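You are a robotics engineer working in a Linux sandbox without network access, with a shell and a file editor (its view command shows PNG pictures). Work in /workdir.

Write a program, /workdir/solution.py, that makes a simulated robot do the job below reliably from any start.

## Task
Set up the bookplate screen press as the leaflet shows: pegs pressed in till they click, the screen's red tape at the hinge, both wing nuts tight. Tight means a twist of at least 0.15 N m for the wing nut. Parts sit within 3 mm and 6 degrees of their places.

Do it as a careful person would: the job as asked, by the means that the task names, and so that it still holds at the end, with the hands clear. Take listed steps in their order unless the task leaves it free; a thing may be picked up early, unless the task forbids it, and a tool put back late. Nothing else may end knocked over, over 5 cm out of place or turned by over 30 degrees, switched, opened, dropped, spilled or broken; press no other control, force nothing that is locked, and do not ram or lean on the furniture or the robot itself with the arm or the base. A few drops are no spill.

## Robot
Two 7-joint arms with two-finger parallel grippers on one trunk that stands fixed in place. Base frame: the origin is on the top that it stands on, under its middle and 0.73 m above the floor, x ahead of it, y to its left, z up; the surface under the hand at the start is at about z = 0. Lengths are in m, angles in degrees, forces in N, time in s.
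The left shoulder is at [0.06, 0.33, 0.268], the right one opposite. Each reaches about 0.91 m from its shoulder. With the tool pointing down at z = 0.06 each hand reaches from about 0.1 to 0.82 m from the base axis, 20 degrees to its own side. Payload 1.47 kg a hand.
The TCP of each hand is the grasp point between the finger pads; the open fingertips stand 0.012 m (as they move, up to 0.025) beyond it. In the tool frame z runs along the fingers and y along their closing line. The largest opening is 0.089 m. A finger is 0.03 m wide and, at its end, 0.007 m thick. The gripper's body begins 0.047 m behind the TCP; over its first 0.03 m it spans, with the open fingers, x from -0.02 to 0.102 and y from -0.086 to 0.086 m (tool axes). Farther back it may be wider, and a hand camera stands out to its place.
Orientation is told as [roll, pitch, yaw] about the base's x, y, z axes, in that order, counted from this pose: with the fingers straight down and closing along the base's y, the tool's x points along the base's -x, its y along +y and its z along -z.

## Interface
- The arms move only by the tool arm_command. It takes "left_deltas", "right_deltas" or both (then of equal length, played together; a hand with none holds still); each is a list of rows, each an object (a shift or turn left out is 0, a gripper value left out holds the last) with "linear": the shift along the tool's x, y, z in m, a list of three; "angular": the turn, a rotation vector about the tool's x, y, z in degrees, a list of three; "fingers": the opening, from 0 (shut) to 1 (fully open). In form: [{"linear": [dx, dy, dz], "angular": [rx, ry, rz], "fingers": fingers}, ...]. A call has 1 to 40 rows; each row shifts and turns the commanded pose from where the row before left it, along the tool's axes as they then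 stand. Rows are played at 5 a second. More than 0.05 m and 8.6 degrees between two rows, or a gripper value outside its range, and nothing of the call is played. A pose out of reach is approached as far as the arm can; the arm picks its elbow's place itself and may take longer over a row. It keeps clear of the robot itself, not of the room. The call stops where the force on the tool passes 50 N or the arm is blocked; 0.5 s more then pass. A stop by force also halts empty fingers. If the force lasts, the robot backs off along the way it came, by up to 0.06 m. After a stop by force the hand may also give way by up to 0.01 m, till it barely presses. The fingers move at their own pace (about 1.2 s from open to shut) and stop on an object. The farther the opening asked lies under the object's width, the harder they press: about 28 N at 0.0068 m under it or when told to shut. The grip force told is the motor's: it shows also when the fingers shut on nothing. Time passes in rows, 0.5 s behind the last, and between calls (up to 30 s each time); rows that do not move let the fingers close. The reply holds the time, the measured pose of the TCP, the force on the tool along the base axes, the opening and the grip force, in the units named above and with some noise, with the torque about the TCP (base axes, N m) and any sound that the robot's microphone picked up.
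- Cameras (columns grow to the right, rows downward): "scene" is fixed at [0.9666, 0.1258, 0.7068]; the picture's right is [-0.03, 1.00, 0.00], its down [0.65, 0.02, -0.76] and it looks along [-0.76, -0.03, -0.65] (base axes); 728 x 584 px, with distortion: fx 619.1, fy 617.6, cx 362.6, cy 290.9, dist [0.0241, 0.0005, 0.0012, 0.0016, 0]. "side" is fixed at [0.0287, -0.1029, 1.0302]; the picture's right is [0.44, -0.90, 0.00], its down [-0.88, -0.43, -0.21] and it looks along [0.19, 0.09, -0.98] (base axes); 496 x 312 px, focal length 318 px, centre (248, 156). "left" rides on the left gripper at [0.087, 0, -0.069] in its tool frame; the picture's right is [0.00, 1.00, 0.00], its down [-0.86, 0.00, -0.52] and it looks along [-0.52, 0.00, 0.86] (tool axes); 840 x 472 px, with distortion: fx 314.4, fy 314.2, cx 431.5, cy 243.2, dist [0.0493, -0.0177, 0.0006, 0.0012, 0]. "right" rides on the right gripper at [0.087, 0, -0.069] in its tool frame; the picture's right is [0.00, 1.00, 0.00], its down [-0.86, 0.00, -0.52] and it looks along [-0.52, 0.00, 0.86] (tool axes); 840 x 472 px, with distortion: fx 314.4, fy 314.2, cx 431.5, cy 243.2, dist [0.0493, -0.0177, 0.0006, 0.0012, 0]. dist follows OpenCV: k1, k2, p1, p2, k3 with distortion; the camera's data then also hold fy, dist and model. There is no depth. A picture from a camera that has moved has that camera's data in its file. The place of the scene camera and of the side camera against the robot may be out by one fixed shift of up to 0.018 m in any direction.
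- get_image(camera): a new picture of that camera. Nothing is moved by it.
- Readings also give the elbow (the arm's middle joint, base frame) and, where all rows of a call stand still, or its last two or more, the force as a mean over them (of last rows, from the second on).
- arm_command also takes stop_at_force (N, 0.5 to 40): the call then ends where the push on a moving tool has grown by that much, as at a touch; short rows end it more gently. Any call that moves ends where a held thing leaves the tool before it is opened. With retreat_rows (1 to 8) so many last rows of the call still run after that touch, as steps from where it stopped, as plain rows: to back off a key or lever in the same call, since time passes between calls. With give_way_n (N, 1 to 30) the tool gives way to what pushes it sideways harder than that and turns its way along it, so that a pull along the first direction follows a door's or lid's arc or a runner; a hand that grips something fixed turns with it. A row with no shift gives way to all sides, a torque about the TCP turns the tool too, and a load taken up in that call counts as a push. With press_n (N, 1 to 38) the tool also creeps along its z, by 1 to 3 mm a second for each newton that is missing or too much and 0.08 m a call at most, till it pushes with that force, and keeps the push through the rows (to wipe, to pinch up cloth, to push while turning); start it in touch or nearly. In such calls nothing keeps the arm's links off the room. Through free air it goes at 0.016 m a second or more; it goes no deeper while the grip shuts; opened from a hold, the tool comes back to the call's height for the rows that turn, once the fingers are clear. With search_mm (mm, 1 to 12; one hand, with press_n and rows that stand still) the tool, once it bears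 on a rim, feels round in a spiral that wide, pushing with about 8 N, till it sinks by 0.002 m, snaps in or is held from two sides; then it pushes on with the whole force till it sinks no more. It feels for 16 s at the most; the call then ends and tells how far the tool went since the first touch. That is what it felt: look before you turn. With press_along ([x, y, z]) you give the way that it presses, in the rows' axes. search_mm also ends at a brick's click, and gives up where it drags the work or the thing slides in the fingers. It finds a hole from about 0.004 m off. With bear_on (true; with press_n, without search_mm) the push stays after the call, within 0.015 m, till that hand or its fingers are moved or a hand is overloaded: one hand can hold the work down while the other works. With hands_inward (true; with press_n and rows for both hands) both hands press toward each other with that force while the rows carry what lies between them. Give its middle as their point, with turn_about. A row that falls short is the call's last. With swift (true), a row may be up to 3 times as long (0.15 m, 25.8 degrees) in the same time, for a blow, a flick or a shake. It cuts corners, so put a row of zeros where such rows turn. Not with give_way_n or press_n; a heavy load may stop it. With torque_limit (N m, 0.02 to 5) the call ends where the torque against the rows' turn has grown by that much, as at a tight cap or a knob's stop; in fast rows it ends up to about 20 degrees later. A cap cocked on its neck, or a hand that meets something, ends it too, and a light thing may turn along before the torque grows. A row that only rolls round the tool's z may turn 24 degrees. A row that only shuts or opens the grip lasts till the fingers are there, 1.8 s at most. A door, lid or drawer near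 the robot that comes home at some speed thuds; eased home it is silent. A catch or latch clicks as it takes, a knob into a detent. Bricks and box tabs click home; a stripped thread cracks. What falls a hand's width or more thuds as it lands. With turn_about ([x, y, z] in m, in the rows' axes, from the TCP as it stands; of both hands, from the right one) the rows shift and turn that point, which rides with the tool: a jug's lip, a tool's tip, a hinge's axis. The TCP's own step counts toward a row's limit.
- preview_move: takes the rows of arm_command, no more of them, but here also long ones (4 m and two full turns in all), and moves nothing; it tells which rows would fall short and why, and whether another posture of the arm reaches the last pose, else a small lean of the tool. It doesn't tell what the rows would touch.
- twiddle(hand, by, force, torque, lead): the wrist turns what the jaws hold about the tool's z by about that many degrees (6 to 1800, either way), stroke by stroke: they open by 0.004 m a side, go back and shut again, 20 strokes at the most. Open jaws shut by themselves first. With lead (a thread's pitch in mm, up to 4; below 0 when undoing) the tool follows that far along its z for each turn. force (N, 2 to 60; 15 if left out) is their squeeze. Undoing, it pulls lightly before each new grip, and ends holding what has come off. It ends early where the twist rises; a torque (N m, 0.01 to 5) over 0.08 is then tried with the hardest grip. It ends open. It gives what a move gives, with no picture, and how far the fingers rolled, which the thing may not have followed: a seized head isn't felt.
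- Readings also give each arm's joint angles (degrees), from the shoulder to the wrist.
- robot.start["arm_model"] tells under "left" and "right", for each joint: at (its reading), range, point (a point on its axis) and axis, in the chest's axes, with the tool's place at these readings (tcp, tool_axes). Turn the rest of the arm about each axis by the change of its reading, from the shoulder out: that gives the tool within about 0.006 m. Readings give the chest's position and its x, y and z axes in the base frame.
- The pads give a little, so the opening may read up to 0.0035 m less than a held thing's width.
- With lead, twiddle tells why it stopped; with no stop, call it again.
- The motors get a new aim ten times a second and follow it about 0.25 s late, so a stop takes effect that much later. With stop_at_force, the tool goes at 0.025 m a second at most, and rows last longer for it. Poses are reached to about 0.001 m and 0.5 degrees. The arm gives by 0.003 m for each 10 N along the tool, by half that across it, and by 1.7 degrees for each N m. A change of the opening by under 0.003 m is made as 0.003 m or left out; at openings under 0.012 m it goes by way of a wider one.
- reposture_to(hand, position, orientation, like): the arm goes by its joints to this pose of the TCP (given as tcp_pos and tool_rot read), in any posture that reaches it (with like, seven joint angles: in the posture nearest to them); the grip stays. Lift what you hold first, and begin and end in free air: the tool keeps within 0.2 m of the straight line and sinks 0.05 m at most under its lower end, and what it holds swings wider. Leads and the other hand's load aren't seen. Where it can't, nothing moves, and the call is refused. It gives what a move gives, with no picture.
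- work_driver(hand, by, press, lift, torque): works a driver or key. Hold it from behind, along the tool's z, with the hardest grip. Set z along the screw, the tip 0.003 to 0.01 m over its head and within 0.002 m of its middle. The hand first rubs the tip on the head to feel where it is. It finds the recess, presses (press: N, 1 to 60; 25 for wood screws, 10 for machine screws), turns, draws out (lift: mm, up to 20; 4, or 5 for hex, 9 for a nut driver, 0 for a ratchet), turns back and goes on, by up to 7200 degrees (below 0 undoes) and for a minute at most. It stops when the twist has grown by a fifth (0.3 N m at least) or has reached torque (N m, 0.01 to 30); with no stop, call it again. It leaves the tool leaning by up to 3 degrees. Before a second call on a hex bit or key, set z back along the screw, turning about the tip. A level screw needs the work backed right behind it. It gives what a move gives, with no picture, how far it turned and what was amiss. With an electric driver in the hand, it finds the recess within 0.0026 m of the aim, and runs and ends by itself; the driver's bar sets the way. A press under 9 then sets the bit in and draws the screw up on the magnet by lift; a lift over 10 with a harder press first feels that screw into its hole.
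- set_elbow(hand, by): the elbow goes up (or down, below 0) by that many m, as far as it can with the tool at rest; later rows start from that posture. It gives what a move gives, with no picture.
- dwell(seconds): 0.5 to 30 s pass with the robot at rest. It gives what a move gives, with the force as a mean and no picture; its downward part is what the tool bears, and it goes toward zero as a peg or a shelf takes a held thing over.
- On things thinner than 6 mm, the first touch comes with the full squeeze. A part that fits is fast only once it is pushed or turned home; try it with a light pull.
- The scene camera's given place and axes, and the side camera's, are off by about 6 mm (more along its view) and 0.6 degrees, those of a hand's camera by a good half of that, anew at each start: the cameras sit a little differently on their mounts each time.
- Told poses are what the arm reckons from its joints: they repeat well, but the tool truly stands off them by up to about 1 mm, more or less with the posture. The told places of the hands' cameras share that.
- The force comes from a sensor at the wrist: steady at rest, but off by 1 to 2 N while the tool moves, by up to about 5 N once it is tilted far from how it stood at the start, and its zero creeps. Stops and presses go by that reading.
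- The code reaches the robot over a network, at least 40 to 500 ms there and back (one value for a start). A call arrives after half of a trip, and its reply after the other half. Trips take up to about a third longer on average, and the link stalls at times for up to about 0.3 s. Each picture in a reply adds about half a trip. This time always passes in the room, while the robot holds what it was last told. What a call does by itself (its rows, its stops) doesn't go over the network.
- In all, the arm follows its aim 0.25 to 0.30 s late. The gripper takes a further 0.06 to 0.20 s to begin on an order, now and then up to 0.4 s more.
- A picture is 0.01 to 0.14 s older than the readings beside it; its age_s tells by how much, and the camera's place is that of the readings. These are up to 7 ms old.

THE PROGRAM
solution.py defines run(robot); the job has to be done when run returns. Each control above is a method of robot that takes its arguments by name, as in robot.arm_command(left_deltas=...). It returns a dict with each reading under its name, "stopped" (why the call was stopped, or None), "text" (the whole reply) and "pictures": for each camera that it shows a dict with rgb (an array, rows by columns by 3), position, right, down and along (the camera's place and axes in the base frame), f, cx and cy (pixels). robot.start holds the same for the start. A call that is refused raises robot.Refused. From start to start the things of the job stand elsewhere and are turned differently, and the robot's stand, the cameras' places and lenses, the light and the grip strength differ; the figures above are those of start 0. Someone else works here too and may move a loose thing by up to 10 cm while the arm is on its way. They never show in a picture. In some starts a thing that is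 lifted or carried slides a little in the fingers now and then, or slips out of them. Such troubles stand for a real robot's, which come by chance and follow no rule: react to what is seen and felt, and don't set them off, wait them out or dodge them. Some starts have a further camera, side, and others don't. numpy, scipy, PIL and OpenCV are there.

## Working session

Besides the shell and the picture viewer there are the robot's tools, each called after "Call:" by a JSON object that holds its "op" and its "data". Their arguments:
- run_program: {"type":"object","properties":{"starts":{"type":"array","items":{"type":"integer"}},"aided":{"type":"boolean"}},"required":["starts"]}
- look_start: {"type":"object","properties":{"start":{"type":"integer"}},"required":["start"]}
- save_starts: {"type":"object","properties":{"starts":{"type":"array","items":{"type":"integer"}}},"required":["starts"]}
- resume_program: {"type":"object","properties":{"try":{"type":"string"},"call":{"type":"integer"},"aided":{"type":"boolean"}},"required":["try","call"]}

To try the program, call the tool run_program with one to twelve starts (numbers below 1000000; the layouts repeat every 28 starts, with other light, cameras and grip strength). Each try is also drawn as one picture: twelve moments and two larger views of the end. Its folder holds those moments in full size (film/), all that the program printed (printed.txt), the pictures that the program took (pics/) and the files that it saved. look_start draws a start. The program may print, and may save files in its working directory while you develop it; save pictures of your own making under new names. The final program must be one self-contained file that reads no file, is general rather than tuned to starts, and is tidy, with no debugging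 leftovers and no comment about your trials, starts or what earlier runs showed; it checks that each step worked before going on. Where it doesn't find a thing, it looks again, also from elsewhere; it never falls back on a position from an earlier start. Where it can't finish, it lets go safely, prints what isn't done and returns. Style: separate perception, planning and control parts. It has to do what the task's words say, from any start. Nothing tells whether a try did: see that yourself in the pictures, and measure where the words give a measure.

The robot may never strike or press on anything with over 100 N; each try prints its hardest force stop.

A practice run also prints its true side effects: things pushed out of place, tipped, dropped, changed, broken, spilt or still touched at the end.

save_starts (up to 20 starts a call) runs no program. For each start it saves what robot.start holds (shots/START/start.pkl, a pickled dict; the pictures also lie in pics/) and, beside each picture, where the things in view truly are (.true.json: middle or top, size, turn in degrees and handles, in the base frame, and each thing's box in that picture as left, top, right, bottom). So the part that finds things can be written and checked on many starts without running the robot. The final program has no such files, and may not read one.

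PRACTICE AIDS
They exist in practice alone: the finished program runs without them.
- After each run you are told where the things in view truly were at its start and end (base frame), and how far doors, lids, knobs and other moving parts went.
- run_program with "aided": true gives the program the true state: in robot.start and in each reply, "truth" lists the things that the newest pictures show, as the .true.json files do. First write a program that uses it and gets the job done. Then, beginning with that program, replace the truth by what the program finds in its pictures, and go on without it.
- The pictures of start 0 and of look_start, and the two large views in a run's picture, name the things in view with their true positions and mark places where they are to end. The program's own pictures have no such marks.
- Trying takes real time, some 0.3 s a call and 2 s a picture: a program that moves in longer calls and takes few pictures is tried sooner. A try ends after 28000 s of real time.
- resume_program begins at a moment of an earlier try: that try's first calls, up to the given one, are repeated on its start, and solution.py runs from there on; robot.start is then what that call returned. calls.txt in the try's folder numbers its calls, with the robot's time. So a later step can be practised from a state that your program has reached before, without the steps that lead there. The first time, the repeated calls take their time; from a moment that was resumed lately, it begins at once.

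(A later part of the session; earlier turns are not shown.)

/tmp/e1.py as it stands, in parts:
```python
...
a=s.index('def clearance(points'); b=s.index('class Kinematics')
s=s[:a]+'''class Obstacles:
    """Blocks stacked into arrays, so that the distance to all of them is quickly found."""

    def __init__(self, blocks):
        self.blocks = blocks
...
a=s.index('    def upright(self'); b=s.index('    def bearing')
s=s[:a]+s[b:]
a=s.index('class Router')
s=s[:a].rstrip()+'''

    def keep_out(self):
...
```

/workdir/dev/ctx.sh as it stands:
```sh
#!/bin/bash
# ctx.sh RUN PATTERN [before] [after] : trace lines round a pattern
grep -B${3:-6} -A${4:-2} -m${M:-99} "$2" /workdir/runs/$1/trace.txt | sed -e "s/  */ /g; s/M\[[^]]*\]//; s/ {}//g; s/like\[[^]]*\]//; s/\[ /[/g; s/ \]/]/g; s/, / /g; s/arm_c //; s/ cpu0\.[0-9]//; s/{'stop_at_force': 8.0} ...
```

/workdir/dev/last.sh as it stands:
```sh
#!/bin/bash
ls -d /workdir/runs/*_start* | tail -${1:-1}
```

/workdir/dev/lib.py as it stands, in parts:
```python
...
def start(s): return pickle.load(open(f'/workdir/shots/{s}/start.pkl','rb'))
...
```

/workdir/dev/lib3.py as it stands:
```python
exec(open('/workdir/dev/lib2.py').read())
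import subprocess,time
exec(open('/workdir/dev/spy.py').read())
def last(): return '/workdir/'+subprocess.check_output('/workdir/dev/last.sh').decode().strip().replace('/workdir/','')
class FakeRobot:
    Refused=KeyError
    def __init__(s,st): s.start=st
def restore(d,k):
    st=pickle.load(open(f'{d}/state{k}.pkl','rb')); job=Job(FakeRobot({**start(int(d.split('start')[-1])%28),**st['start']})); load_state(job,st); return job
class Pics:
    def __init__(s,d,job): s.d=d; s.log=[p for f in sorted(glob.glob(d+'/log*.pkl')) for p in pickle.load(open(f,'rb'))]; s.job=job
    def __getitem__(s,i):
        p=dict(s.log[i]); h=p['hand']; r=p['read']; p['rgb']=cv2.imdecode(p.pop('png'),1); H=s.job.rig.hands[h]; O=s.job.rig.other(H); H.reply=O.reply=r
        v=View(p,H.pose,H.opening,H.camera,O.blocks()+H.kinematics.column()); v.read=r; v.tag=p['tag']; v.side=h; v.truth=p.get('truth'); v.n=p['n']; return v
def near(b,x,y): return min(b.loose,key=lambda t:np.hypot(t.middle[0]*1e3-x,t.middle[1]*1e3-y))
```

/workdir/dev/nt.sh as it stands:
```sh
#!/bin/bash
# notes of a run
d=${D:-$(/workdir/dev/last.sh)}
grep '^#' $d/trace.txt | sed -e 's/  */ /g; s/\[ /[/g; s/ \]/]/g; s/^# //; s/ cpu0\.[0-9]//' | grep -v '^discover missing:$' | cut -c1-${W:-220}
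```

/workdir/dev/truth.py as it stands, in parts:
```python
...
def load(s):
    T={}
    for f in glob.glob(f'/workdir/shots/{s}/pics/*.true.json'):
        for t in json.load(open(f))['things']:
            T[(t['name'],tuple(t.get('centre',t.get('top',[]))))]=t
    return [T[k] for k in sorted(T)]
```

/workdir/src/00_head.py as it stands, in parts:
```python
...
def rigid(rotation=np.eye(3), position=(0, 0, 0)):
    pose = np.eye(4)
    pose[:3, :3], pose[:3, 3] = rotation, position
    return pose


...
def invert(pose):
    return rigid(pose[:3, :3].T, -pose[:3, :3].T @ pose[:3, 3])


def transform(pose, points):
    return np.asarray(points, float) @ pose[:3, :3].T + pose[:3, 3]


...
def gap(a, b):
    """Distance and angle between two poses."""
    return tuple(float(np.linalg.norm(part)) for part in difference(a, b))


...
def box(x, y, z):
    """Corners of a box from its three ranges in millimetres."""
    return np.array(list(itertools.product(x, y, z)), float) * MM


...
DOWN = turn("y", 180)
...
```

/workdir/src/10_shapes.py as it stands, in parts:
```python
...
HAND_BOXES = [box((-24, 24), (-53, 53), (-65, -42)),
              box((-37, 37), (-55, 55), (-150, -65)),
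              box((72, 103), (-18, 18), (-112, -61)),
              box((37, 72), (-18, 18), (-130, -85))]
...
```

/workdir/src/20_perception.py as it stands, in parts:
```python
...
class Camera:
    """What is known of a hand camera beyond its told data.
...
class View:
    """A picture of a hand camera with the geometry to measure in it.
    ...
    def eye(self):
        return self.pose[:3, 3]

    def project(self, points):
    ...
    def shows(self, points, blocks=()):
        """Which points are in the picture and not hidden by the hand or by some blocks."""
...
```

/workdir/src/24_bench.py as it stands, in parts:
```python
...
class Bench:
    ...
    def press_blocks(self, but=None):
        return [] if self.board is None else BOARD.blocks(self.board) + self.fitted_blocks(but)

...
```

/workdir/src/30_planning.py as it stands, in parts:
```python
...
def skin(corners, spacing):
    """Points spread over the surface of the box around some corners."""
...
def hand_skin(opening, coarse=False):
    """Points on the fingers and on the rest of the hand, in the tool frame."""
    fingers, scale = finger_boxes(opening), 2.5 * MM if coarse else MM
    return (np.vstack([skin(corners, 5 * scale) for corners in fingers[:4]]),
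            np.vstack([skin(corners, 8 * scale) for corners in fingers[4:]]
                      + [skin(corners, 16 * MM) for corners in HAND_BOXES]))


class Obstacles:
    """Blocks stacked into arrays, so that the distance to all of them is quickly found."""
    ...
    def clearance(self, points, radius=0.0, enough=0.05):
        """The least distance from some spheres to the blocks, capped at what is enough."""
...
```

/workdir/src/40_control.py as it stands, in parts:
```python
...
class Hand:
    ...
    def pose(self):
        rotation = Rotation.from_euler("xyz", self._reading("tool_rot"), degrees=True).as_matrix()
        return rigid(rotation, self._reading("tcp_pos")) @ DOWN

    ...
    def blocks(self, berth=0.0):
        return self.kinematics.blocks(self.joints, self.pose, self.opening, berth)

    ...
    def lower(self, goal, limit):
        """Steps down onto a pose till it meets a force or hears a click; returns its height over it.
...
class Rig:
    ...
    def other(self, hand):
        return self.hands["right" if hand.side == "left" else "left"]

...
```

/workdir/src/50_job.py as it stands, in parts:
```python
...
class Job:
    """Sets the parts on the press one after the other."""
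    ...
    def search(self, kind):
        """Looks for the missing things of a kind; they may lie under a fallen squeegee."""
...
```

```bash
cd /workdir && D=runs/030_start153 dev/nt.sh | sed -n '/did not close on the squeegee/,$p' | grep -v ^route | head -12; echo == 156; D=runs/030_start156 W=150 dev/nt.sh | sed -n '/STEP 4/,/STEP 5/p' | grep -v ^route | awk 'NR<22 || NR>36' | head -50
```

```text
PRINT squeegee: the fingers did not close on the squeegee
PICK squeegee [341.2 -130.2 9.4] left cost0.2 slant0 open67
remeasure squeegee True [1.3 1.8 -1.7][3.1 -0.7 0.2] sc1.27>1.27 TRUE d[0.9 0.9 1.3] y62.0 t90
LAYDOWN
lower limit2.0 above-0.8 off[0.4 -0.3] F[-0.7 -0.4 3.2] click0
remeasure squeegee True [0.5 2.8 0.6][9.7 0.1 -0.9] sc0.00>1.26 TRUE d[-0.7 0.9 -0.] y-58.0 t90
PICK squeegee [432.3 -149.1 8.] left cost0.0 slant1 open66
remeasure squeegee True [-0.5 0.2 -0.1][0.6 0.2 -0.2] sc1.26>1.30 TRUE d[-0.3 1.1 -0.1] y-58.0 t90
HANDOVER
fit_load squeegee v1 (False,) [0.4 -2.8 0.2][-0.1 -0.3 -0.5] TRUE d[0.3 1.5 0.6] y64.0 t50
fit_load squeegee v2 (False,) [0.3 -2.8 0.3][-0.4 -0.1 -1.9] TRUE d[0.8 1.2 0.6] y64.0 t50
fit_offered [-0.9 -0.5 0.4][-0.3 0.3 -1.6] TRUE d[-0.6 0.4 0.3] y64.0 t50
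== 156
STEP 4 black peg 1
PICK black peg [262.2 -118.1 16.4] right cost0.1 slant0 open30
remeasure black peg True [0.2 0.4 -0.1][0.1 0.1 -2.8] sc1.16>1.21 TRUE d[0.4 0.3 0.2] y-104.0 t0
fit_load black peg v1 (False,) [1.3 0.3 0.1][1.7 -6.5 0.] TRUE d[0.9 0.1 -0.4] y-110.0 t0
fit_load black peg v2 (False,) [0.3 -0.1 0.8][-0. -0.1 0.] TRUE d[0.3 0.1 0.3] y-110.0 t0
measure_board [0. -0.2 0.5][-0. 0. -0.2] [457.4 130.5 0.5] h0.2 s0.1 e0.78
lower limit5.0 above9.2 off[0.3 -0.1] F[0.6 0.6 5.1] click0
fit_load black peg v1 (True,) [-1.5 -0.3 -0.1][-0. 0.4 -0.] TRUE d[-0.9 -0.5 1.9] y-109.0 t0
measure_board [0.1 -0.2 0.4][-0. 0.1 0.] [457.5 130.3 0.4] h0.2 s0.1 e0.75
lower limit5.0 above11.1 off[0.4 0.] F[-0.3 0.1 5.4] click0
lower limit5.0 above9.1 off[-0.2 0.] F[-0.7 0.5 5.3] click0
lower limit5.0 above11.2 off[0.2 -0.1] F[0.2 0. 5.4] click0
lower limit5.0 above9.2 off[-0.8 0.8] F[-1.1 0.9 5.1] click0
lower limit5.0 above9.1 off[0. -1.1] F[0. 0.5 5.4] click0
lower limit5.0 above11.1 off[0.1 -0.3] F[-0.4 -2.1 7.] click0
lower limit5.0 above9.0 off[-0.4 -0.2] F[0.7 1.2 5.1] click0
fit_load black peg v1 (True,) [-0.1 0.2 -0.][-0. 0. 0.] TRUE d[-0.5 -0.7 1.] y-109.0 t3
measure_board [-0.1 0.1 0.4][-0. 0. 0.] [457.4 130.4 0.4] h0.2 s0.1 e0.75
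lower limit5.0 above11.2 off[0. 0.5] F[-0.1 0. 5.1] click0
lower limit5.0 above8.8 off[0.6 0.5] F[0. -0.3 5.5] click0
lower limit5.0 above11.0 off[0.3 0.5] F[-0.2 -1.3 5.2] click0
remeasure black peg True [-0.1 0.4 -0.3][0. -0.2 2.4] sc0.00>1.26 TRUE d[0.8 -0.5 1.4] y67.0 t0
PICK black peg [177.8 4.5 13.4] right cost0.0 slant0 open30
remeasure black peg True [0.2 0.1 -0.3][-0.1 -0.2 -1.9] sc1.26>1.30 TRUE d[0.6 -0.6 1.] y67.0 t0
fit_load black peg v1 (False,) [0.3 -0.4 -0.5][-0. 0.3 -0.] TRUE d[0.6 0.2 0.8] y-110.0 t2
measure_board [-0. -0.1 0.4][-0.1 0. -0.1] [457.4 130.3 0.4] h0.2 s0.1 e0.84
lower limit5.0 above7.6 off[-0.5 0.3] F[0.3 0. 5.5] click0
lower limit12.0 above5.1 off[-0.6 0.] F[0.1 -0.3 13.8] click0
lower limit40.0 above-0.0 off[-0.9 -0.8] F[1.1 3.3 18.5] click1
measure_board [0.2 -0. 0.6][-0.1 0. 0.] [457.7 130.3 0.6] h0.2 s0.1 e0.78
inspect black peg True [0.1 0.3 0.][-0.2 0.3 0.] TRUE d[0.5 -0.1 0.2] y-98.0 t1
STATE 4 call 456
STEP 5 black peg 2
```

```bash
cd /workdir && dev/ctx.sh 030_start154 'PRINT screen: the fingers touched' 10 3; D=runs/030_start154 W=170 dev/nt.sh | sed -n '/PRINT screen: the fingers touched/,/STEP 10/p' | grep -v '^route\|^measure_board\|^inspect\|^lower' | head -40
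```

```text
384 541.3 repos r 0 p[206.2 262. 169.1] r[15.8 55.8 -3.9] F[0.7 1.1 0.9] w22.7/0.0 q[56 38 3 87 56 78 -134]
385 542.4 repos r 0 p[204.5 261. 55.7] r[0.2 59.9 -25.8] F[0.8 0.6 0.7] w22.7/0.1 q[56 48 3 89 62 71 -134]
386 544.5 r 1 p[204.2 260.8 55.3] r[-0.1 60.0 -26.0] F[0.6 0.8 1.3] w73.6/0.2 q[55 48 3 89 62 71 -134]
387 545.7 dwell r 0 p[204.2 260.8 55.2] r[-0.1 60.0 -26.0] F[0.7 1.0 1.2] w73.6/0.0 q[55 48 3 89 62 71 -134]
388 PIC r #39
# remeasure jaw True [-0.3 0.6 0.3][2.2 0.4 -0.1] sc1.34>1.34 TRUE d[0.5 0.2 0.3] y155.0 t23 cpu1.3
# discover missing:
389 548.4 r 1 p[203.7 261.3 56.6] r[0.9 58.0 -24.7] F[0.6 0.7 1.2] w73.6/0.1 q[56 47 3 90 61 69 -134]
390 550.8 r 8 saf p[175.1 275.9 37.8] r[0.9 58.0 -24.7] F[0.3 0.9 1.6] w73.6/0.2 q[58 49 5 89 63 66 -134]
391 552.3 r 2 saf p[172.8 277. 36.3] r[0.6 57.3 -25.2] F[-0.4 0.9 2.1] w73.6/0.0 q[59 49 5 90 63 65 -134] {'stopped': "ommanded pose now lies on the row's line as far along as the tool got"}
# PRINT screen: the fingers touched something on their way to the jaw
392 554.8 r 9 saf p[208.3 259.6 59.5] r[0.9 58.0 -24.7] F[0.4 1.1 1.3] w73.6/0.0 q[55 47 4 89 60 70 -133]
# PICK jaw [156.5 285.2 5.3] right cost3.8 slant30 open78
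# route 3 [15. 15.] [72. 32. 0. 104. 45. 41. 79.]
PRINT screen: the fingers touched something on their way to the jaw
PICK jaw [156.5 285.2 5.3] right cost3.8 slant30 open78
remeasure jaw True [-0.1 -0. -0.1][-0.3 -0.2 -0.2] sc1.34>1.34 TRUE d[0.5 0.2 0.2] y155.0 t23 cpu1.7
PRINT screen: the jaw slipped out of the fingers
PICK screen [394.4 398.8 10.1] left cost0.1 slant0 open34
remeasure screen True [-0.1 -0.1 0.3][0.2 -0. 0.1] sc1.27>1.30 TRUE d[-0.7 -0.4 0.3] y-97.0 t0 cpu1.1
discover jaw[245. 488. 20.]0.60 missing:jaw cpu3.8
fit_load screen v1 (False,) [-0. 0.1 0.3][-0.2 0.1 -0.1] TRUE d[-0.1 0.8 0.9] y-90.0 t0
STATE 7 call 443
STEP 8 jaw 1
forget jaw [244.7 488. 19.9]
discover missing:jaw cpu3.7
discover jaw[166. 298. 5.]1.27 missing:
PICK jaw [195.8 495.1 5.1] left cost0.7 slant23 open38
remeasure jaw True [-0.1 0.6 0.7][1.2 -0.7 -0.1] sc1.25>1.28 TRUE d[-0.1 -0.7 0.7] y85.0 t23 cpu1.7
fit_load jaw v1 (False,) [-0.3 0.2 -0.2][-0. 0.3 -0.1] TRUE d[-0.8 0.6 0.5] y-90.0 t1
STATE 8 call 494
STEP 9 jaw 2
PICK jaw [166.3 297.7 5.2] right cost3.2 slant30 open78
remeasure jaw True [-0.1 -0.3 -0.3][-0.2 -0.5 -0.1] sc1.27>1.27 TRUE d[0. 0.8 -0.1] y149.0 t23 cpu1.4
PRINT jaw 2: the fingers did not close on the jaw
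PICK jaw [166. 297.8 4.9] right cost5.3 slant30 open78
remeasure jaw True [-4.7 -14.2 2.1][-14.8 0.3 -35.5] sc1.27>1.19 TRUE d[0.5 0.5 0.1] y110.0 t23 cpu1.9
PICK jaw [157.5 308.5 5.1] left cost4.0 slant30 open31
remeasure jaw True [-0.1 0.2 0.5][0.5 0. 0.3] sc1.19>1.31 TRUE d[0.9 0.3 0.5] y110.0 t23 cpu1.4
LAYDOWN
remeasure jaw True [-9.6 -1. -6.8][0.1 0.8 3.8] sc0.00>1.31 TRUE d[-0. -1. 0.7] y-35.0 t23
PICK jaw [454. -105. 5.7] left cost0.0 slant22 open38
remeasure jaw True [0.7 0.2 -0.8][0.8 -0.8 0.3] sc1.31>1.31 TRUE d[0.4 0. 0.2] y-35.0 t23 cpu1.2
fit_load jaw v1 (False,) [-0.4 0.4 0.8][-0. -0.6 -0.] TRUE d[-0.7 0.2 1.1] y-90.0 t1
STATE 9 call 584
STEP 10 spacer 1
```

```bash
cd /workdir && cat > dev/t_low.py <<'E'
import sys,re,glob
# sequence of lower() heights per placing: t_low.py PATTERN kind-regex
for d in sorted(glob.glob('/workdir/runs/'+sys.argv[1])):
    try: L=open(d+'/trace.txt').read().split('\n')
    except: continue
    out=[]; on=False; lay=False
    for l in L:
        if l.startswith('# STEP'): on=re.search(sys.argv[2],l); out+=['|'] if on else []
        if l.startswith('# LAYDOWN'): lay=True
        m=re.match(r'# lower limit(\S+) above(\S+).*click(\d)',l)
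        if m and on:
            if not lay: out.append({'5.0':'','12.0':'>','40.0':'>>'}.get(m[1],'?')+m[2]+('c' if m[3]=='1' else ''))
            lay=False
    print(d.split('/')[-1],' '.join(out))
E
python3 dev/t_low.py '03*' peg | cut -c1-260; python3 dev/t_low.py '026*' peg | cut -c1-260;  python3 dev/t_low.py '03*' 'platen|screen|jaw|spacer|nut|squee' | cut -c1-260
```

```text
030_start148 | 7.2 >4.4 >>-1.8c | 6.4 >4.4 >>0.5c | 8.4 >8.4 6.3 >3.9 >>-1.6c | 7.1 >4.7 >>-0.6c | 6.8 >4.3 >>0.2c
030_start153 | 5.2 >>-0.2c | 7.7 >5.6 >>1.5c | 4.8 >>-0.3c | 5.7 >0.2c | 5.6 >3.9 >>0.1c
030_start154 | 7.2 >4.8 >>-1.6c | 7.0 >4.8 >>-0.6c | 6.5 >3.9 >>-1.2c | 7.1 >4.7 >>-0.3c | 6.6 >4.7 >>-0.9c
030_start155 | 6.2 >3.9 >>0.8c | 8.3 >5.9 >>0.5c | 6.6 >4.7 >>0.3c | 6.7 >4.0 >>0.7c | 7.8 >5.2 >>1.3c
030_start156 | 5.4 >>0.2c | 7.3 >4.8 >>-0.3c | 6.7 >4.3 >>-0.1c | 9.2 11.1 9.1 11.2 9.2 9.1 11.1 9.0 11.2 8.8 11.0 10.9 10.7 11.0 8.8 11.1 11.0 11.1 11.2 11.1 11.1 7.6 >5.1 >>-0.0c | 6.9 >4.3 >>-0.5c
030_start157 | 4.8 >>-0.1c | 6.0 >3.5 >>-0.3c | 7.9 >7.9 5.6 >3.3 >>-2.1c | 7.5 >5.3 >>0.2c | 3.7 >>-1.1c
030_start158 | 4.8 >>-0.6c | 7.3 >4.7 >>-0.3c | 6.8 >4.2 >>-0.4c | 7.5 >5.3 >>0.3c | 6.6 >4.6 >>-0.7c
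030_start159 | 7.4 >4.6 >>-0.4c | 7.2 >5.0 >>0.5c | 7.1 >4.7 >>-0.2c | 7.9 >5.1 >>-0.2c | 5.1 >>-0.3c
030_start160 | 7.6 >5.1 >>0.0c | 6.6 >3.9 >>0.0c | 5.7 >3.4 >>0.7c | 7.2 >4.6 >>-0.2c | 7.2 >5.2 >>0.2c
030_start161 | 6.9 >3.9 >>-0.4c | 6.5 >4.7 >>-0.6c | 7.7 >5.2 >>0.0c | 7.4 >5.2 >>-0.1c | 7.0 >5.0 >>0.6c
030_start163 | 6.4 >4.6 >>0.1c | 6.4 >4.6 >>-0.6c | 6.7 >5.0 >>-1.8c | 7.6 >4.9 >>0.6c |
030_start167 | 5.6 >4.0 >>0.4c | 7.6 >4.7 >>1.1c | 7.4 >5.1 >>-0.1c | 9.5 6.3 >3.9 >>0.1c | 7.6 >4.9 >>0.1c
026_start116 | 8.7 -5.1 >>-5.1 >>-4.7 >>-1.9c | 5.0 >>-0.4c | 6.2 >4.4 >>-0.6c | 7.0 >4.6 >>-0.1c | 6.7 >5.0 >>0.0c
026_start117 | 7.5 >5.1 >>-1.0c | 7.3 >4.9 >>-0.5c | 8.1 >5.7 >>0.3c | 6.1 >3.3 >>-0.4c | 6.4 >4.8 >>1.0c
026_start118 | 7.1 >4.7 >>-1.1c | 8.2 >6.4 >>0.3c | 6.5 >3.6 >>-0.4c | 7.8 >6.0 >>0.5c | 5.7 >4.2 >>1.1c
026_start119 | 4.8 >>-0.4c | 4.5 >>0.2c | 6.9 >3.9 >>0.1c | 6.3 >4.2 >>-0.5c | 7.2 >4.7 >>-0.2c
026_start120 | 6.5 >4.5 >>0.5c | 6.6 >4.3 >>-0.7c | 7.1 >4.8 >>-0.5c | 7.5 >5.4 >>-0.3c | 7.2 >5.3 >>0.5c
026_start121 | 5.7 >3.5 >>0.3c | 6.3 >4.0 >>-0.8c | 4.3 >>-1.4c | 5.5 >>-0.2c | 5.1 >>0.9c
026_start122 | 6.8 >4.9 >>0.6c | 6.4 >4.5 >>-1.0c | 7.3 >4.8 >>-0.2c | 6.9 >4.9 >>0.6c | 5.4 >>0.8c
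026_start123 | 5.9 >4.0 >>0.6c | 5.8 >3.2 >>-0.2c | 7.1 >5.0 >>-0.3c | 7.9 >5.2 >>1.2c | 7.0 >4.6 >>0.2c
026_start124 | 6.5 >4.3 >>0.9c | 7.8 >5.5 >>0.0c | 5.4 >>-0.1c | 7.7 >5.0 >>0.4c | 7.5 >5.3 >>-0.2c
026_start125 | 7.6 >5.4 >>-0.4c | 6.2 >4.1 >>-0.7c | 6.7 >4.3 >>-0.7c | 6.5 >4.4 >>-0.4c | 7.5 >5.4 >>0.7c
026_start126 | 6.7 >4.4 >>-0.1c | 6.3 >3.8 >>0.0c | 6.7 >4.1 >>-0.9c | 6.8 >4.3 >>-0.1c | 7.0 >4.4 >>-0.2c
026_start29 | 6.5 >3.4 >>1.0c | 6.4 >4.2 >>0.2c | 7.2 >5.3 >>-0.1c | 7.6 >5.6 >>0.7c | 7.4 >5.3 >>1.5c
030_start148 | | 1.6 >1.6 | 0.8 | 1.2 | 0.2 | 0.7 | 6.8 | 6.6 | 0.9
030_start153 | 0.2 | 1.0 | 0.9 | 1.2 | 1.1 | 1.2 | 6.4 | 6.7 | -0.1
030_start154 | -0.1 | 0.8 | 0.8 | 1.2 | 1.1 | -0.2 | 6.6 | 7.3 | 1.6 >1.5
030_start155 | 0.0 | 1.5 | 0.3 | 0.5 | 0.2 | -0.2 | 6.3 | 5.8 | 0.9
030_start156 | | -0.1 | 1.1 | 1.2 | 1.1 | -0.2 | 6.2 | 7.9 | 1.8 >0.2
030_start157 | 0.1 | 1.3 | 0.6 | 0.7 | 0.7 | -0.1 | 7.0 | 6.8 | 12.0 12.5 -0.1
030_start158 | | -0.4 | 0.4 | -0.1 | 1.2 | 1.1 | 6.5 | 7.3 | -0.1
030_start159 | | 1.1 | 1.2 | 0.1 | -0.2 | 0.6 | 5.9 | 6.8 | 0.2
030_start160 | 0.1 | -0.3 | 0.5 | 0.6 | 1.3 | 0.8 | 6.5 | 7.6 | 0.8
030_start161 | 0.2 | 0.5 | 0.1 | -0.2 | 0.6 | 0.8 | 5.6 | 8.2 | -0.5
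030_start163 
030_start167 | 0.2 | 0.9 | | 1.1 | -0.0 | -0.4 | 6.3 | 7.2 | 0.1
```

```bash
cd /workdir && export OMP_NUM_THREADS=1; cat > /tmp/hb.py <<'E'
exec(open('/workdir/dev/lib3.py').read())
ims=[]
for s in (8,3,12,20,5,16):
    st=start(s); job=Job(FakeRobot(st)); p=st['pictures']['scene']; v=View(p,np.eye(4),.089,Camera())
    for side,h in job.rig.hands.items():
        c=v.project(transform(h.pose,(0,0,-.09)))
        if 60<c[0]<660 and 60<c[1]<520:
            sc=v.focus[0]/np.linalg.norm(v.eye-h.pose[:3,3]); r=int(.15*sc); Z=400/(2*r)
            im=cv2.warpAffine(p['rgb'],np.array([[Z,0,-(c[0]-r)*Z],[0,Z,-(c[1]-r)*Z]]),(400,400),flags=cv2.INTER_CUBIC)
            for B in HAND_BOXES:
                P=(v.project(transform(h.pose,B))-c+r)*Z
                for i in range(8):
                    for j in (1,2,4):
                        if i&j==0: cv2.line(im,tuple(P[i].astype(int)),tuple(P[i|j].astype(int)),(255,0,0),1)
            ims.append(im); print(s,side,transform(invert(h.pose),v.eye)*1e3)
ims=ims[:8]; ims+=[ims[0]*0]*(-len(ims)%4)
cv2.imwrite('/tmp/a.png',np.vstack([np.hstack(ims[k:k+4]) for k in range(0,len(ims),4)])[...,::-1])
E
python3 /tmp/hb.py
```

```text
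8 left [-234.4  623.6 -366.8]
3 right [ 613.8 -215.8 -483.1]
12 left [ 641.2 -536.1 -494.3]
12 right [ 653.6 -238.2 -457.4]
20 left [ 605.7 -438.4 -718. ]
20 right [ 606.5  -84.3 -722.2]
5 left [-414.5   11.1 -576.3]
16 right [ 264.8 -530.  -214.2]
```

View /tmp/a.png

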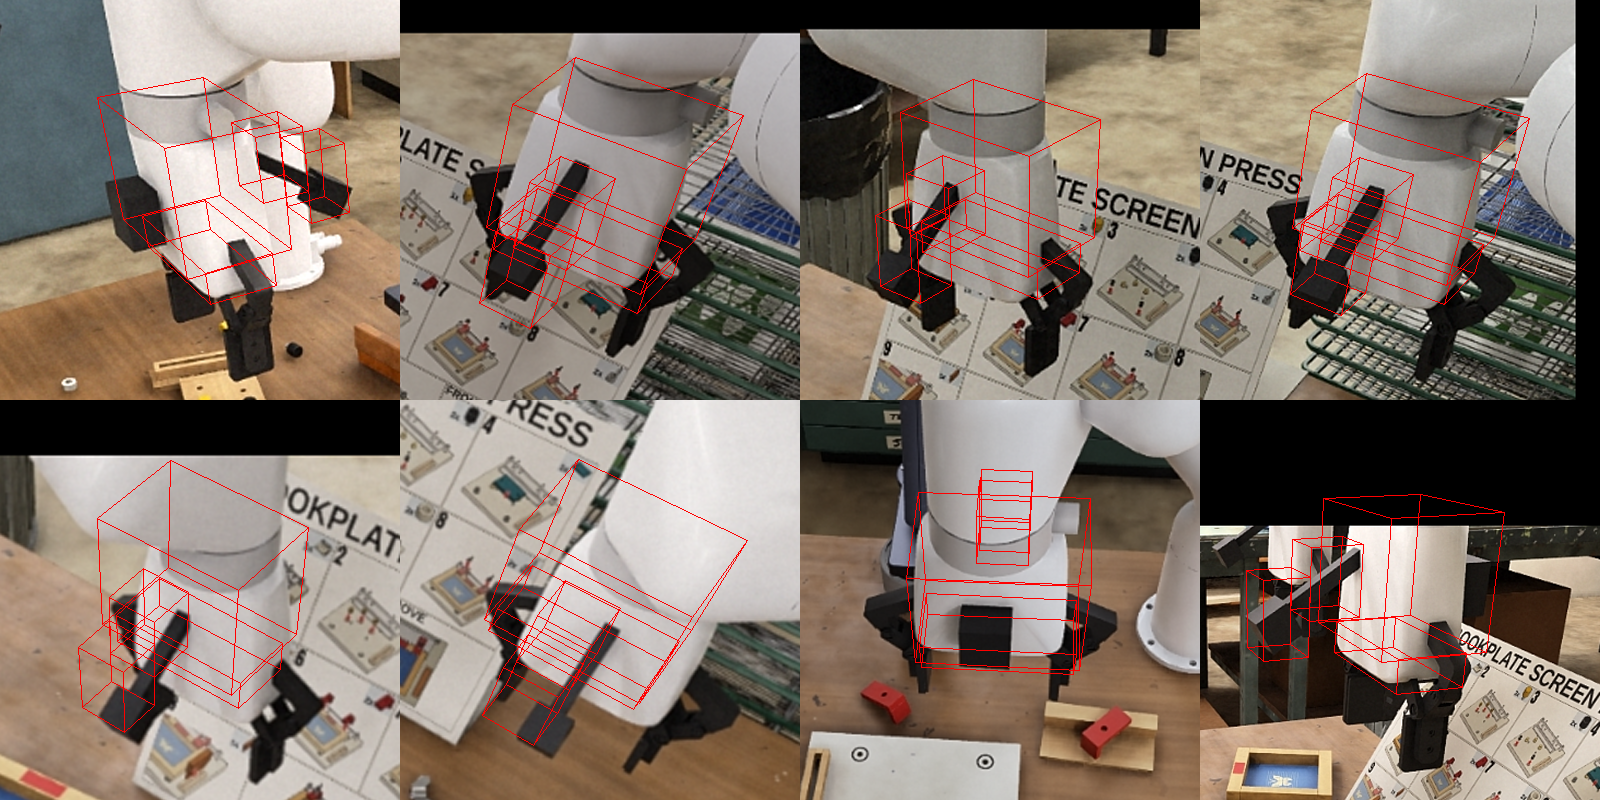

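```bash
cd /workdir && export OMP_NUM_THREADS=1; cat > /tmp/hb2.py <<'E'
exec(open('/workdir/dev/lib3.py').read())
C=[]
for d in ['030_start153','030_start154','030_start158','030_start167','030_start159']:
    d='/workdir/runs/'+d; job=restore(d,0); P=Pics(d,job)
    for i,p in enumerate(P.log):
        H=job.rig.hands[p['hand']]; O=job.rig.other(H); H.reply=O.reply=p['read']
        if gap(H.pose,O.pose)[0]>.2: continue
        v=P[i]; pt=transform(O.pose,(-.045,0,-.088)); e=transform(invert(O.pose),v.eye)
        if v.shows(pt[None])[0] and e[0]<0.0: C.append((e,v,O.pose,O.opening))
pickle.dump([(e,v.rgb,v.pose,v.focus,v.middle,v.lens,T,w) for e,v,T,w in C],open('/tmp/hb.pkl','wb'))
for k,c in enumerate(C): print(k,(c[0]*1e3).round(),end='; ')
E
python3 /tmp/hb2.py
```

```text
0 [-206.   -0.  104.]; 1 [-163.   -1.  102.]; 2 [-208.   -3.  112.]; 3 [-166.   -2.  108.]; 4 [-132.   -1.  114.]; 5 [-184. -129.   21.]; 6 [-139. -118.   21.]; 7 [-106. -113.   21.]; 8 [-213.    2.  103.]; 9 [-167.    2.  109.]; 
```

```bash
cd /workdir && export OMP_NUM_THREADS=1; cat > /tmp/hb3.py <<'E'
exec(open('/workdir/dev/lib3.py').read())
C=pickle.load(open('/tmp/hb.pkl','rb')); ims=[]
NB=eval(sys.argv[1])
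for k in (0,4,5,7):
    e,rgb,pose,f,m,lens,T,w=C[k]; v=View.__new__(View); v.pose,v.focus,v.middle,v.lens=pose,f,m,lens
    c=v.project(transform(T,(-.03,0,-.085))); r=int(.07*f[0]/np.linalg.norm(e-(-.03,0,-.085))); Z=400/(2*r)
    im=cv2.warpAffine(rgb,np.array([[Z,0,-(c[0]-r)*Z],[0,Z,-(c[1]-r)*Z]]),(400,400),flags=cv2.INTER_CUBIC)
    for B,col in [(b,(255,0,0)) for b in HAND_BOXES[:2]]+[(box(*NB),(0,255,0))]:
        P=(v.project(transform(T,B))-c+r)*Z
        for i in range(8):
            for j in (1,2,4):
                if i&j==0: cv2.line(im,tuple(P[i].astype(int)),tuple(P[i|j].astype(int)),col,1)
    ims.append(im)
cv2.imwrite('/tmp/a.png',np.hstack(ims)[...,::-1])
E
python3 /tmp/hb3.py '((-55,-28),(-17,17),(-105,-70))'
```

```text
(no output)
```

View /tmp/a.png

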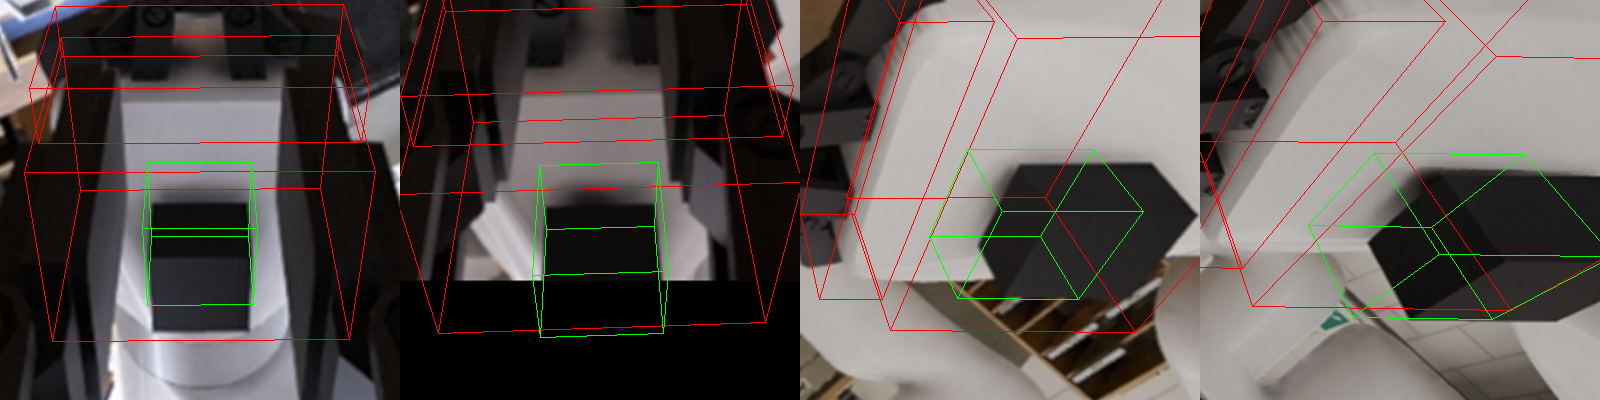

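```bash
cd /workdir && export OMP_NUM_THREADS=1; python3 /tmp/hb3.py '((-55,-33),(-15.5,15.5),(-122,-82))'; python3 - <<'E'
exec(open('/workdir/dev/lib3.py').read())
job=restore('/workdir/runs/030_start154',6); b=job.bench
T=rigid(Rotation.from_euler('xyz',[.6,57.3,-25.2],degrees=True).as_matrix(),(.1728,.277,.0363))@DOWN
p=transform(T,skin(box((-55,-33),(-15.5,15.5),(-122,-82)),.003)); print('block room',Obstacles(b.blocks()).clearance(p)*1e3,p.min(0)*1e3,p.max(0)*1e3)
f,bd=hand_skin(.074); print(Obstacles(b.press_blocks()).clearance(transform(T,bd))*1e3)
E
```

```text
block room 0.3730891825252259 [244.3 205.5  34.2] [298.8 253.2  74.5]
14.741617710948145
```

View /tmp/a.png

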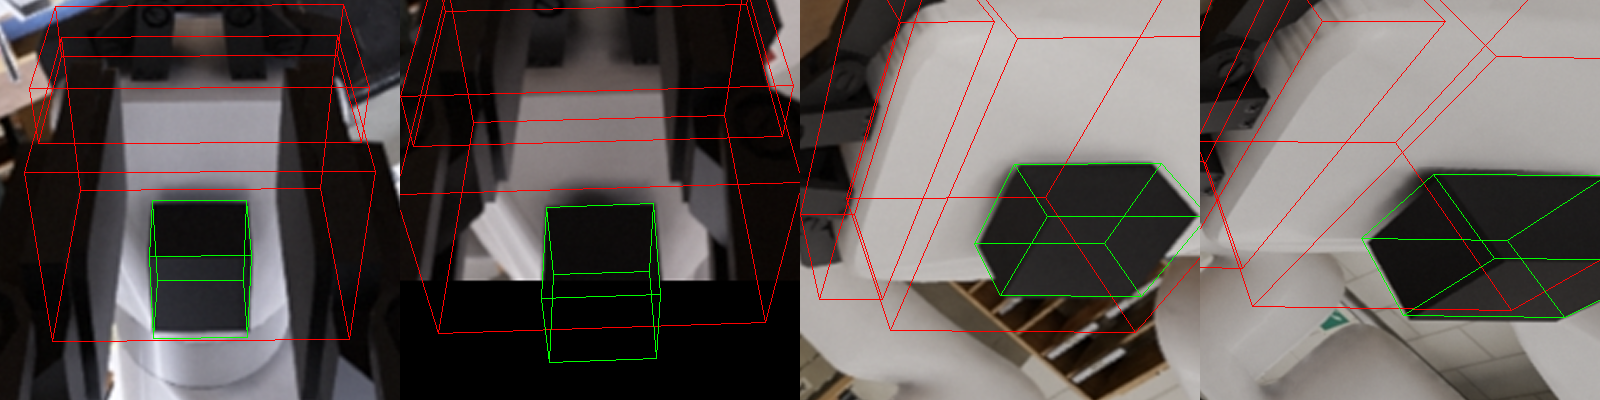

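```bash
cd /workdir && D=runs/030_start154 W=150 dev/nt.sh | sed -n '/STEP 13/,/STEP 14/p' | grep -v '^route\|^measure_board\|^inspect\|^lower\|^fit_' | sed 's/ cpu.*//' | uniq -c | head -60;  D=runs/030_start154 W=400 dev/nt.sh | sed -n '1,/STEP 13/p' | grep 'discover.*wing nut\[\|forget wing\|remeasure wing' | sed 's/.*spacer/../'
```

```text
      1 STEP 13 wing nut 2
      1 PICK wing nut [-60.1 -79.9 7.] right cost1.7 slant0 open50
      1 forget wing nut [-60.1 -79.9 7.]
      1 remeasure wing nut False [0. 0. 0.][0. 0. 0.] sc0.84>0.84 roll18 TRUE d[-512.1 14.1 0.] y-72.0 t90
      1 discover missing:wing nut
      1 PRINT wing nut 2: it found no way there; nothing moved
      2 discover missing:wing nut
      1 PRINT wing nut 2: it found no way there; nothing moved
      1 discover missing:wing nut
      1 PRINT wing nut 2: it found no way there; nothing moved
      3 discover missing:wing nut
      1 PRINT wing nut 2: it found no way there; nothing moved
      1 discover missing:wing nut
      1 discover wing nut[420. 290. 7.]0.82 missing:
      1 forget wing nut [420. 290. 7.]
      1 PRINT wing nut 2: no hand can bring the wing nut from where it lies to its place
      1 discover wing nut[534. 279. 7.]0.68 missing:wing nut
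      9 discover missing:wing nut
      1 discover wing nut[109. 10. 10.]0.60 missing:wing nut
      1 forget wing nut [109.1 10.2 9.7]
      4 discover missing:wing nut
      1 discover wing nut[690. 574. 7.]0.61 missing:wing nut
      1 discover missing:wing nut
      1 forget wing nut [690.3 574.1 7.3]
      1 discover missing:wing nut
      1 forget wing nut [534.2 278.7 7.]
      1 PRINT wing nut 2: no hand can bring the wing nut from where it lies to its place
      1 discover missing:wing nut
      1 discover wing nut[457. 284. 7.]0.78 missing:
      1 forget wing nut [457.3 283.6 7.]
      1 PRINT wing nut 2: no hand can bring the wing nut from where it lies to its place
      2 discover missing:wing nut
      1 discover wing nut[536. 386. 10.]0.75 missing:wing nut
      1 forget wing nut [535.8 386.2 9.8]
      1 discover wing nut[376. -377. 7.]0.59 wing nut[456. 275. 9.]0.64 missing:wing nut
      1 discover missing:wing nut
      1 forget wing nut [375.7 -377.1 6.9]
      1 discover missing:wing nut
      1 discover wing nut[452. -94. 7.]0.99 missing:
      1 PICK wing nut [452.4 -93.8 7.] left cost0.0 slant0 open50
      1 forget wing nut [452.4 -93.8 7.]
      1 remeasure wing nut False [0. 0. 0.][0. 0. 0.] sc0.99>0.99 roll-18 TRUE d[0.4 0.2 -0.] y-72.0 t90
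      1 discover wing nut[452. -94. 7.]0.77 missing:
      1 PICK wing nut [452.4 -93.7 7.] left cost0.0 slant0 open50
      1 remeasure wing nut True [0.4 0.1 0.1][-0.1 -0.4 0.1] sc0.77>0.80 roll-18 TRUE d[0.4 -0.1 0.] y-72.0 t90
      1 PRINT wing nut 2: the fingers did not close on the wing nut
      1 PICK wing nut [452.4 -94.1 7.] left cost0.0 slant0 open50
      1 forget wing nut [452.4 -94.1 7.]
      1 remeasure wing nut False [0. 0. 0.][0. 0. 0.] sc0.80>0.80 roll-18 TRUE d[-19.6 -6.1 -3.] y-35.0 t0
      1 discover wing nut[472. -88. 10.]0.91 missing:
      1 PICK wing nut [471.6 -87.5 9.9] left cost0.0 slant0 open28
      1 remeasure wing nut True [0.2 -0.2 0.4][-0.1 -0.1 -0.3] sc0.91>1.03 TRUE d[-0.2 0.5 0.3] y-35.0 t0
      1 wrench True in 4 calls, left 0.02
      1 STATE 13 call 1195
      1 STEP 14 squeegee
..[530. -161. 5.]1.37 wing nut[443. 18. 8.]1.06 wing nut[452. -92
forget wing nut [451.7 -92.2 7.]
discover wing nut[-60. -80. 7.]0.84 missing: cpu2.7
remeasure wing nut True [-0.7 -0.2 0.3][0.2 1. -0.2] sc1.06>1.09 roll-0 TRUE d[-0. 0.4 0.4] y3.0 t90 cpu1.3
```

```bash
cd /workdir && W=300 dev/ctx.sh 030_start167 'PRINT black peg 2' 4 0;  D=runs/030_start167 W=150 dev/nt.sh | sed -n '/STEP 8/,/STEP 10/p' | grep -v '^route\|^measure_board\|^inspect\|^lower\|^fit_' | sed 's/ cpu.*//' | uniq -c | head -60; W=320 dev/ctx.sh 030_start167 'PRINT jaw [12]' 2 0
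```

```text
297 PIC l #34
# remeasure black peg True [1.4 -3.9 0.][0.6 2.1 -5.7] sc0.96>1.13 TRUE d[-0.1 0.8 0.7] y-56.0 t90
# discover missing:
298 446.2 l 1 p[96.4 -61.6 75.2] r[-0.1 -30.1 121.7] F[1.2 1.0 -0.3] w29.7/0.1 q[76 20 3 117 10 71 16] {'left hand out of reach approached as far as the arm can': '1: the arm would meet the other arm; short by 0.008 m and 6.0 degrees)'}
# PRINT black peg 2: the left hand did not reach its goal
      1 STEP 8 jaw 1
      1 PICK jaw [122.1 230.2 5.1] left cost3.1 slant45 open38
      1 remeasure jaw True [0.4 -0.4 0.6][0.4 -1.7 0.] sc1.21>1.28 TRUE d[-0.3 0.3 0.8] y-39.0 t23
      1 PICK jaw [122.7 230.3 5.8] left cost3.0 slant39 open31
      1 remeasure jaw True [0.1 -0.2 -0.1][-0.2 0.2 -0.2] sc1.28>1.35 TRUE d[-0.1 0.3 0.7] y-39.0 t23
      1 LAYDOWN
      1 PRINT jaw 1: it found no way there; nothing moved
      1 LAYDOWN
      1 PRINT clearing the left hand: it found no way there; nothing moved
      1 LAYDOWN
      1 PRINT clearing the left hand: it found no way there; nothing moved
      1 LAYDOWN
      1 PRINT clearing the left hand: it found no way there; nothing moved
      1 discover jaw[376. -191. 6.]1.23 missing:
      1 PICK jaw [376. -191.2 5.9] left cost0.0 slant23 open38
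      1 remeasure jaw True [0.3 -0.3 0.7][-0.7 -0.8 0.1] sc1.23>1.24 TRUE d[0.1 0.4 1.6] y-91.0 t23
      1 STATE 8 call 518
      1 STEP 9 jaw 2
      1 PICK jaw [-1.9 417.1 6.9] left cost3.6 slant45 open65
      1 remeasure jaw True [-0.6 0.7 -0.9][-0.4 -0.7 -0.1] sc1.18>1.28 TRUE d[-0.1 -0.2 0.7] y-82.0 t23
      1 forget jaw rest [206.3 400.4 13.4]
      1 PRINT jaw 2: the fingers touched something on their way to the jaw
      1 PICK jaw [-2.1 417.8 5.7] left cost3.6 slant30 open78
      1 remeasure jaw True [0.1 -0.1 -0.3][-0.3 0.2 0.3] sc1.28>1.28 TRUE d[0.2 -0.3 0.5] y-82.0 t23
      1 PRINT jaw 2: the fingers did not close on the jaw
      1 PICK jaw [-1.8 417.7 5.5] left cost3.6 slant30 open74
      1 remeasure jaw True [-2.2 -10.8 1.1][-15.7 0.9 -37.3] sc1.28>1.25 TRUE d[-0.6 0.3 0.9] y-123.0 t23
      1 discover jaw rest[208. 402. 13.]0.84 missing:
      1 PICK jaw [-2.6 408.3 5.9] left cost1.0 slant38 open38
      1 remeasure jaw True [0.1 -0.2 -0.5][0.5 -0.3 -0.1] sc1.25>1.38 TRUE d[-0.5 -0. 0.4] y-123.0 t23
      1 discover missing:
      1 PRINT jaw 2: the fingers touched something on their way to the jaw
      1 PICK jaw [-2.5 408. 5.4] left cost2.8 slant45 open53
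      1 remeasure jaw True [-0. 0.1 -0.1][-0.1 0.1 -0.1] sc1.38>1.38 TRUE d[-0.4 0.1 0.4] y-123.0 t23
      1 PRINT jaw 2: the left hand did not reach its goal
      1 LAYDOWN
      1 remeasure jaw True [0.8 -1.4 -0.4][-5.5 -0.3 -13.8] sc0.00>1.32 TRUE d[0. -0.2 0.7] y132.0 t23
      1 PICK jaw [329. -270.2 5.7] left cost0.0 slant24 open38
      1 remeasure jaw True [-0.3 -0.1 0.4][0.4 -0. -0.1] sc1.32>1.32 TRUE d[0.3 0.1 1.] y132.0 t23
      1 STATE 9 call 634
      1 STEP 10 spacer 1
461 692.9 repos l 0 p[265.2 -85.8 286.5] r[-30.1 -17.5 50.8] F[-0.8 0.7 0.2] w24.0/27.8 q[78 -14 -2 130 -39 55 -37]
462 694.9 repos l 0 p[364.1 -186.3 261.5] r[-14.2 -36.1 7.4] F[-1.1 0.9 0.2] w24.0/27.5 q[73 9 -7 111 -44 43 -82]
# PRINT jaw 1: it found no way there; nothing moved
--
528 792.9 l 1 p[-40.6 433.6 67.2] r[-0.1 -45.6 -22.8] F[-1.6 0.5 0.5] w64.8/0.1 q[-140 -3 -6 156 8 72 6]
529 795.4 l 8 saf p[-18.4 424.9 43.8] r[-0.1 -45.6 -22.8] F[-1.6 0.3 0.4] w64.8/0.1 q[-139 -2 -6 161 9 66 5] {'left hand out of reach approached as far as the arm can': "the arm would meet the robot's body; short by 0.003 m and 0.0 degrees)"}
# PRINT jaw 2: the fingers touched something on their way to the jaw
--
538 813.5 l 1 p[-7.1 423.7 42.8] r[-1.1 -30.0 -52.0] F[-3.5 -0.5 18.4] w15.6/5.5 q[-127 -21 1 173 1 58 2]
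539 816.3 l 1 p[-7.8 425.9 42.3] r[-0.6 -29.6 -52.1] F[-1.0 0.0 0.4] w78.0/0.0 q[-127 -21 1 173 1 58 1]
# PRINT jaw 2: the fingers did not close on the jaw
--
554 843.2 l 1 p[-16.9 417.6 48.6] r[-0.4 -38.3 -32.8] F[-1.2 0.4 0.5] w38.1/0.1 q[-134 -12 -6 167 4 64 5]
555 844.2 l 2 saf p[-16.9 417.6 48.6] r[-0.4 -38.3 -32.8] F[-1.2 0.5 0.5] w38.1/0.1 q[-134 -12 -6 167 4 64 5] {'left hand out of reach approached as far as the arm can': "the arm would meet the robot's body; short by 0.004 m and 0.0 degrees)"}
# PRINT jaw 2: the fingers touched something on their way to the jaw
--
564 861.0 l 1 p[-8.6 415.2 36.1] r[0.0 -45.0 -48.2] F[-1.8 0.4 1.9] w24.0/27.6 q[-127 -2 -4 162 1 64 1]
565 862.3 l 4 p[-8.4 414.9 37.2] r[0.0 -45.0 -48.2] F[-1.5 0.0 0.1] w24.0/28.2 q[-127 -2 -4 162 1 64 1] {'left hand out of reach approached as far as the arm can': "the arm would meet the robot's body; short by 0.004 m and 0.0 degrees)"}
# PRINT jaw 2: the left hand did not reach its goal
```

```bash
cd /workdir && export OMP_NUM_THREADS=1; cat dev/lib2.py | head -40; grep -B3 'forget wing nut\|discover.*wing nut\[' runs/030_start154/trace.txt | grep 'PIC\|forget wing\|discover.*wing nut\[' | cut -c1-70 | tr '\n' ';' | sed 's/  */ /g; s/wing nut//g'
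```

```text
exec(open('/workdir/dev/lib.py').read())
CAL=pickle.load(open('/workdir/dev/cal.pkl','rb'))
def cviews(d):
    cams={h:Camera(*CAL[(d,h)][:2]) for h in('left','right') if (d,h) in CAL}
    ok=set(cams); cams={h:cams.get(h,Camera()) for h in('left','right')}
    V,_=views(d,cams); return [v for v in V if v.side in ok]
def facing(v,P,size,px):
    d=np.array(P)-v.eye; d/=np.linalg.norm(d); a=np.cross(d,[0,0,1.])
    a=a/np.linalg.norm(a) if np.linalg.norm(a)>0.1 else -v.pose[:3,0]; b=np.cross(d,a)
    t=(np.arange(px)-(px-1)/2)*size/px
    return np.array(P)+t[None,:,None]*a+t[:,None,None]*b
def crop(v,P,size,px,im=None):
    return np.clip(v.sample(v.rgb if im is None else im,facing(v,P,size,px)),0,255).astype(np.uint8)
def alltruth(V):
    T={}
    for v in V:
        for t in v.truth: T.setdefault((t['name'],tuple(np.round(np.array(t['centre'][:2])/.008))),t)
    out=[]
    for t in T.values():
        if not any(o['name']==t['name'] and np.linalg.norm(np.subtract(o['centre'],t['centre']))<.006 for o in out): out.append(t)
    return out
def overlay(v,shape,pose,size,px,others=(),P=None,dots=True):
    P=transform(pose,shape.middle) if P is None else np.array(P); g=facing(v,P,size,px); im=np.clip(cv2.remap(np.float32(v.rgb*(190/v.camera.white)),np.float32(v.project(g)),None,cv2.INTER_CUBIC),0,255).astype(np.uint8)
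    if not dots: return im
    sk=Sketch(v,shape,pose,others); a=(g[0,1]-g[0,0]); b=(g[1,0]-g[0,0]); d=P-v.eye; Q=sk.points-v.eye; Q=Q*((d@d)/(Q@d))[:,None]-d
    uv=np.c_[Q@a/(a@a),Q@b/(b@b)]+(px-1)/2
    for p in uv: cv2.circle(im,tuple(np.int32(p*16).tolist()),10,(0,255,0),-1,cv2.LINE_AA,4)
    return im
def partviews(d):
    G={}
    for v in cviews(d):
        if v.tag[0]=='part': G.setdefault((v.tag[1],tuple(v.tag[2])),[]).append(v)
    return [(k[0],[t for t in alltruth(V) if t['name']==k[0] and np.linalg.norm(np.subtract(t['centre'],k[1]))<.004],V) for k,V in G.items()]
73 PIC l #16;# discover screen[394. 399. 10.]1.27 platen[359. 576. 6.]1.41 jaw[1;77 PIC l #17;# forget  [451.7 -92.2 7. ] cpu0.0;220 PIC r #26;# discover [-60. -80. 7.]0.84 missing: cpu2.7;846 PIC r #71;# forget  [-60.1 -79.9 7. ] cpu0.0;911 PIC l #79;# discover [420. 290. 7.]0.82 missing: cpu3.3;# forget  [420. 290. 7.] cpu0.0;917 PIC l #80;# discover [534. 279. 7.]0.68 missing: cpu2.8;979 PIC r #90;# discover [109. 10. 10.]0.60 missing: cpu4.0;985 PIC r #91;# forget  [109.1 10.2 9.7] cpu0.0;1002 PIC r #95;# discover [690. 574. 7.]0.61 missing: cpu3.3;1016 PIC l #97;# forget  [690.3 574.1 7.3] cpu0.0;# forget  [534.2 278.7 7. ] cpu0.0;1027 PIC l #99;# discover [457. 284. 7.]0.78 missing: cpu2.7;# forget  [457.3 283.6 7. ] cpu0.0;1039 PIC l #102;# discover [536. 386. 10.]0.75 missing: cpu6.1;1044 PIC l #103;# forget  [535.8 386.2 9.8] cpu0.0;# discover [ 376. -377. 7.]0.59 [456. 275. 9.]0.6;1055 PIC r #105;# forget  [ 375.7 -377.1 6.9] cpu0.0;1060 PIC r #106;# discover [452. -94. 7.]0.99 missing: cpu1.4;1070 PIC l #107;# forget  [452.4 -93.8 7. ] cpu0.0;# discover [452. -94. 7.]0.77 missing: cpu0.8;1083 PIC l #109;# forget  [452.4 -94.1 7. ] cpu0.0;# discover [472. -88. 10.]0.91 missing: cpu0.4;
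```

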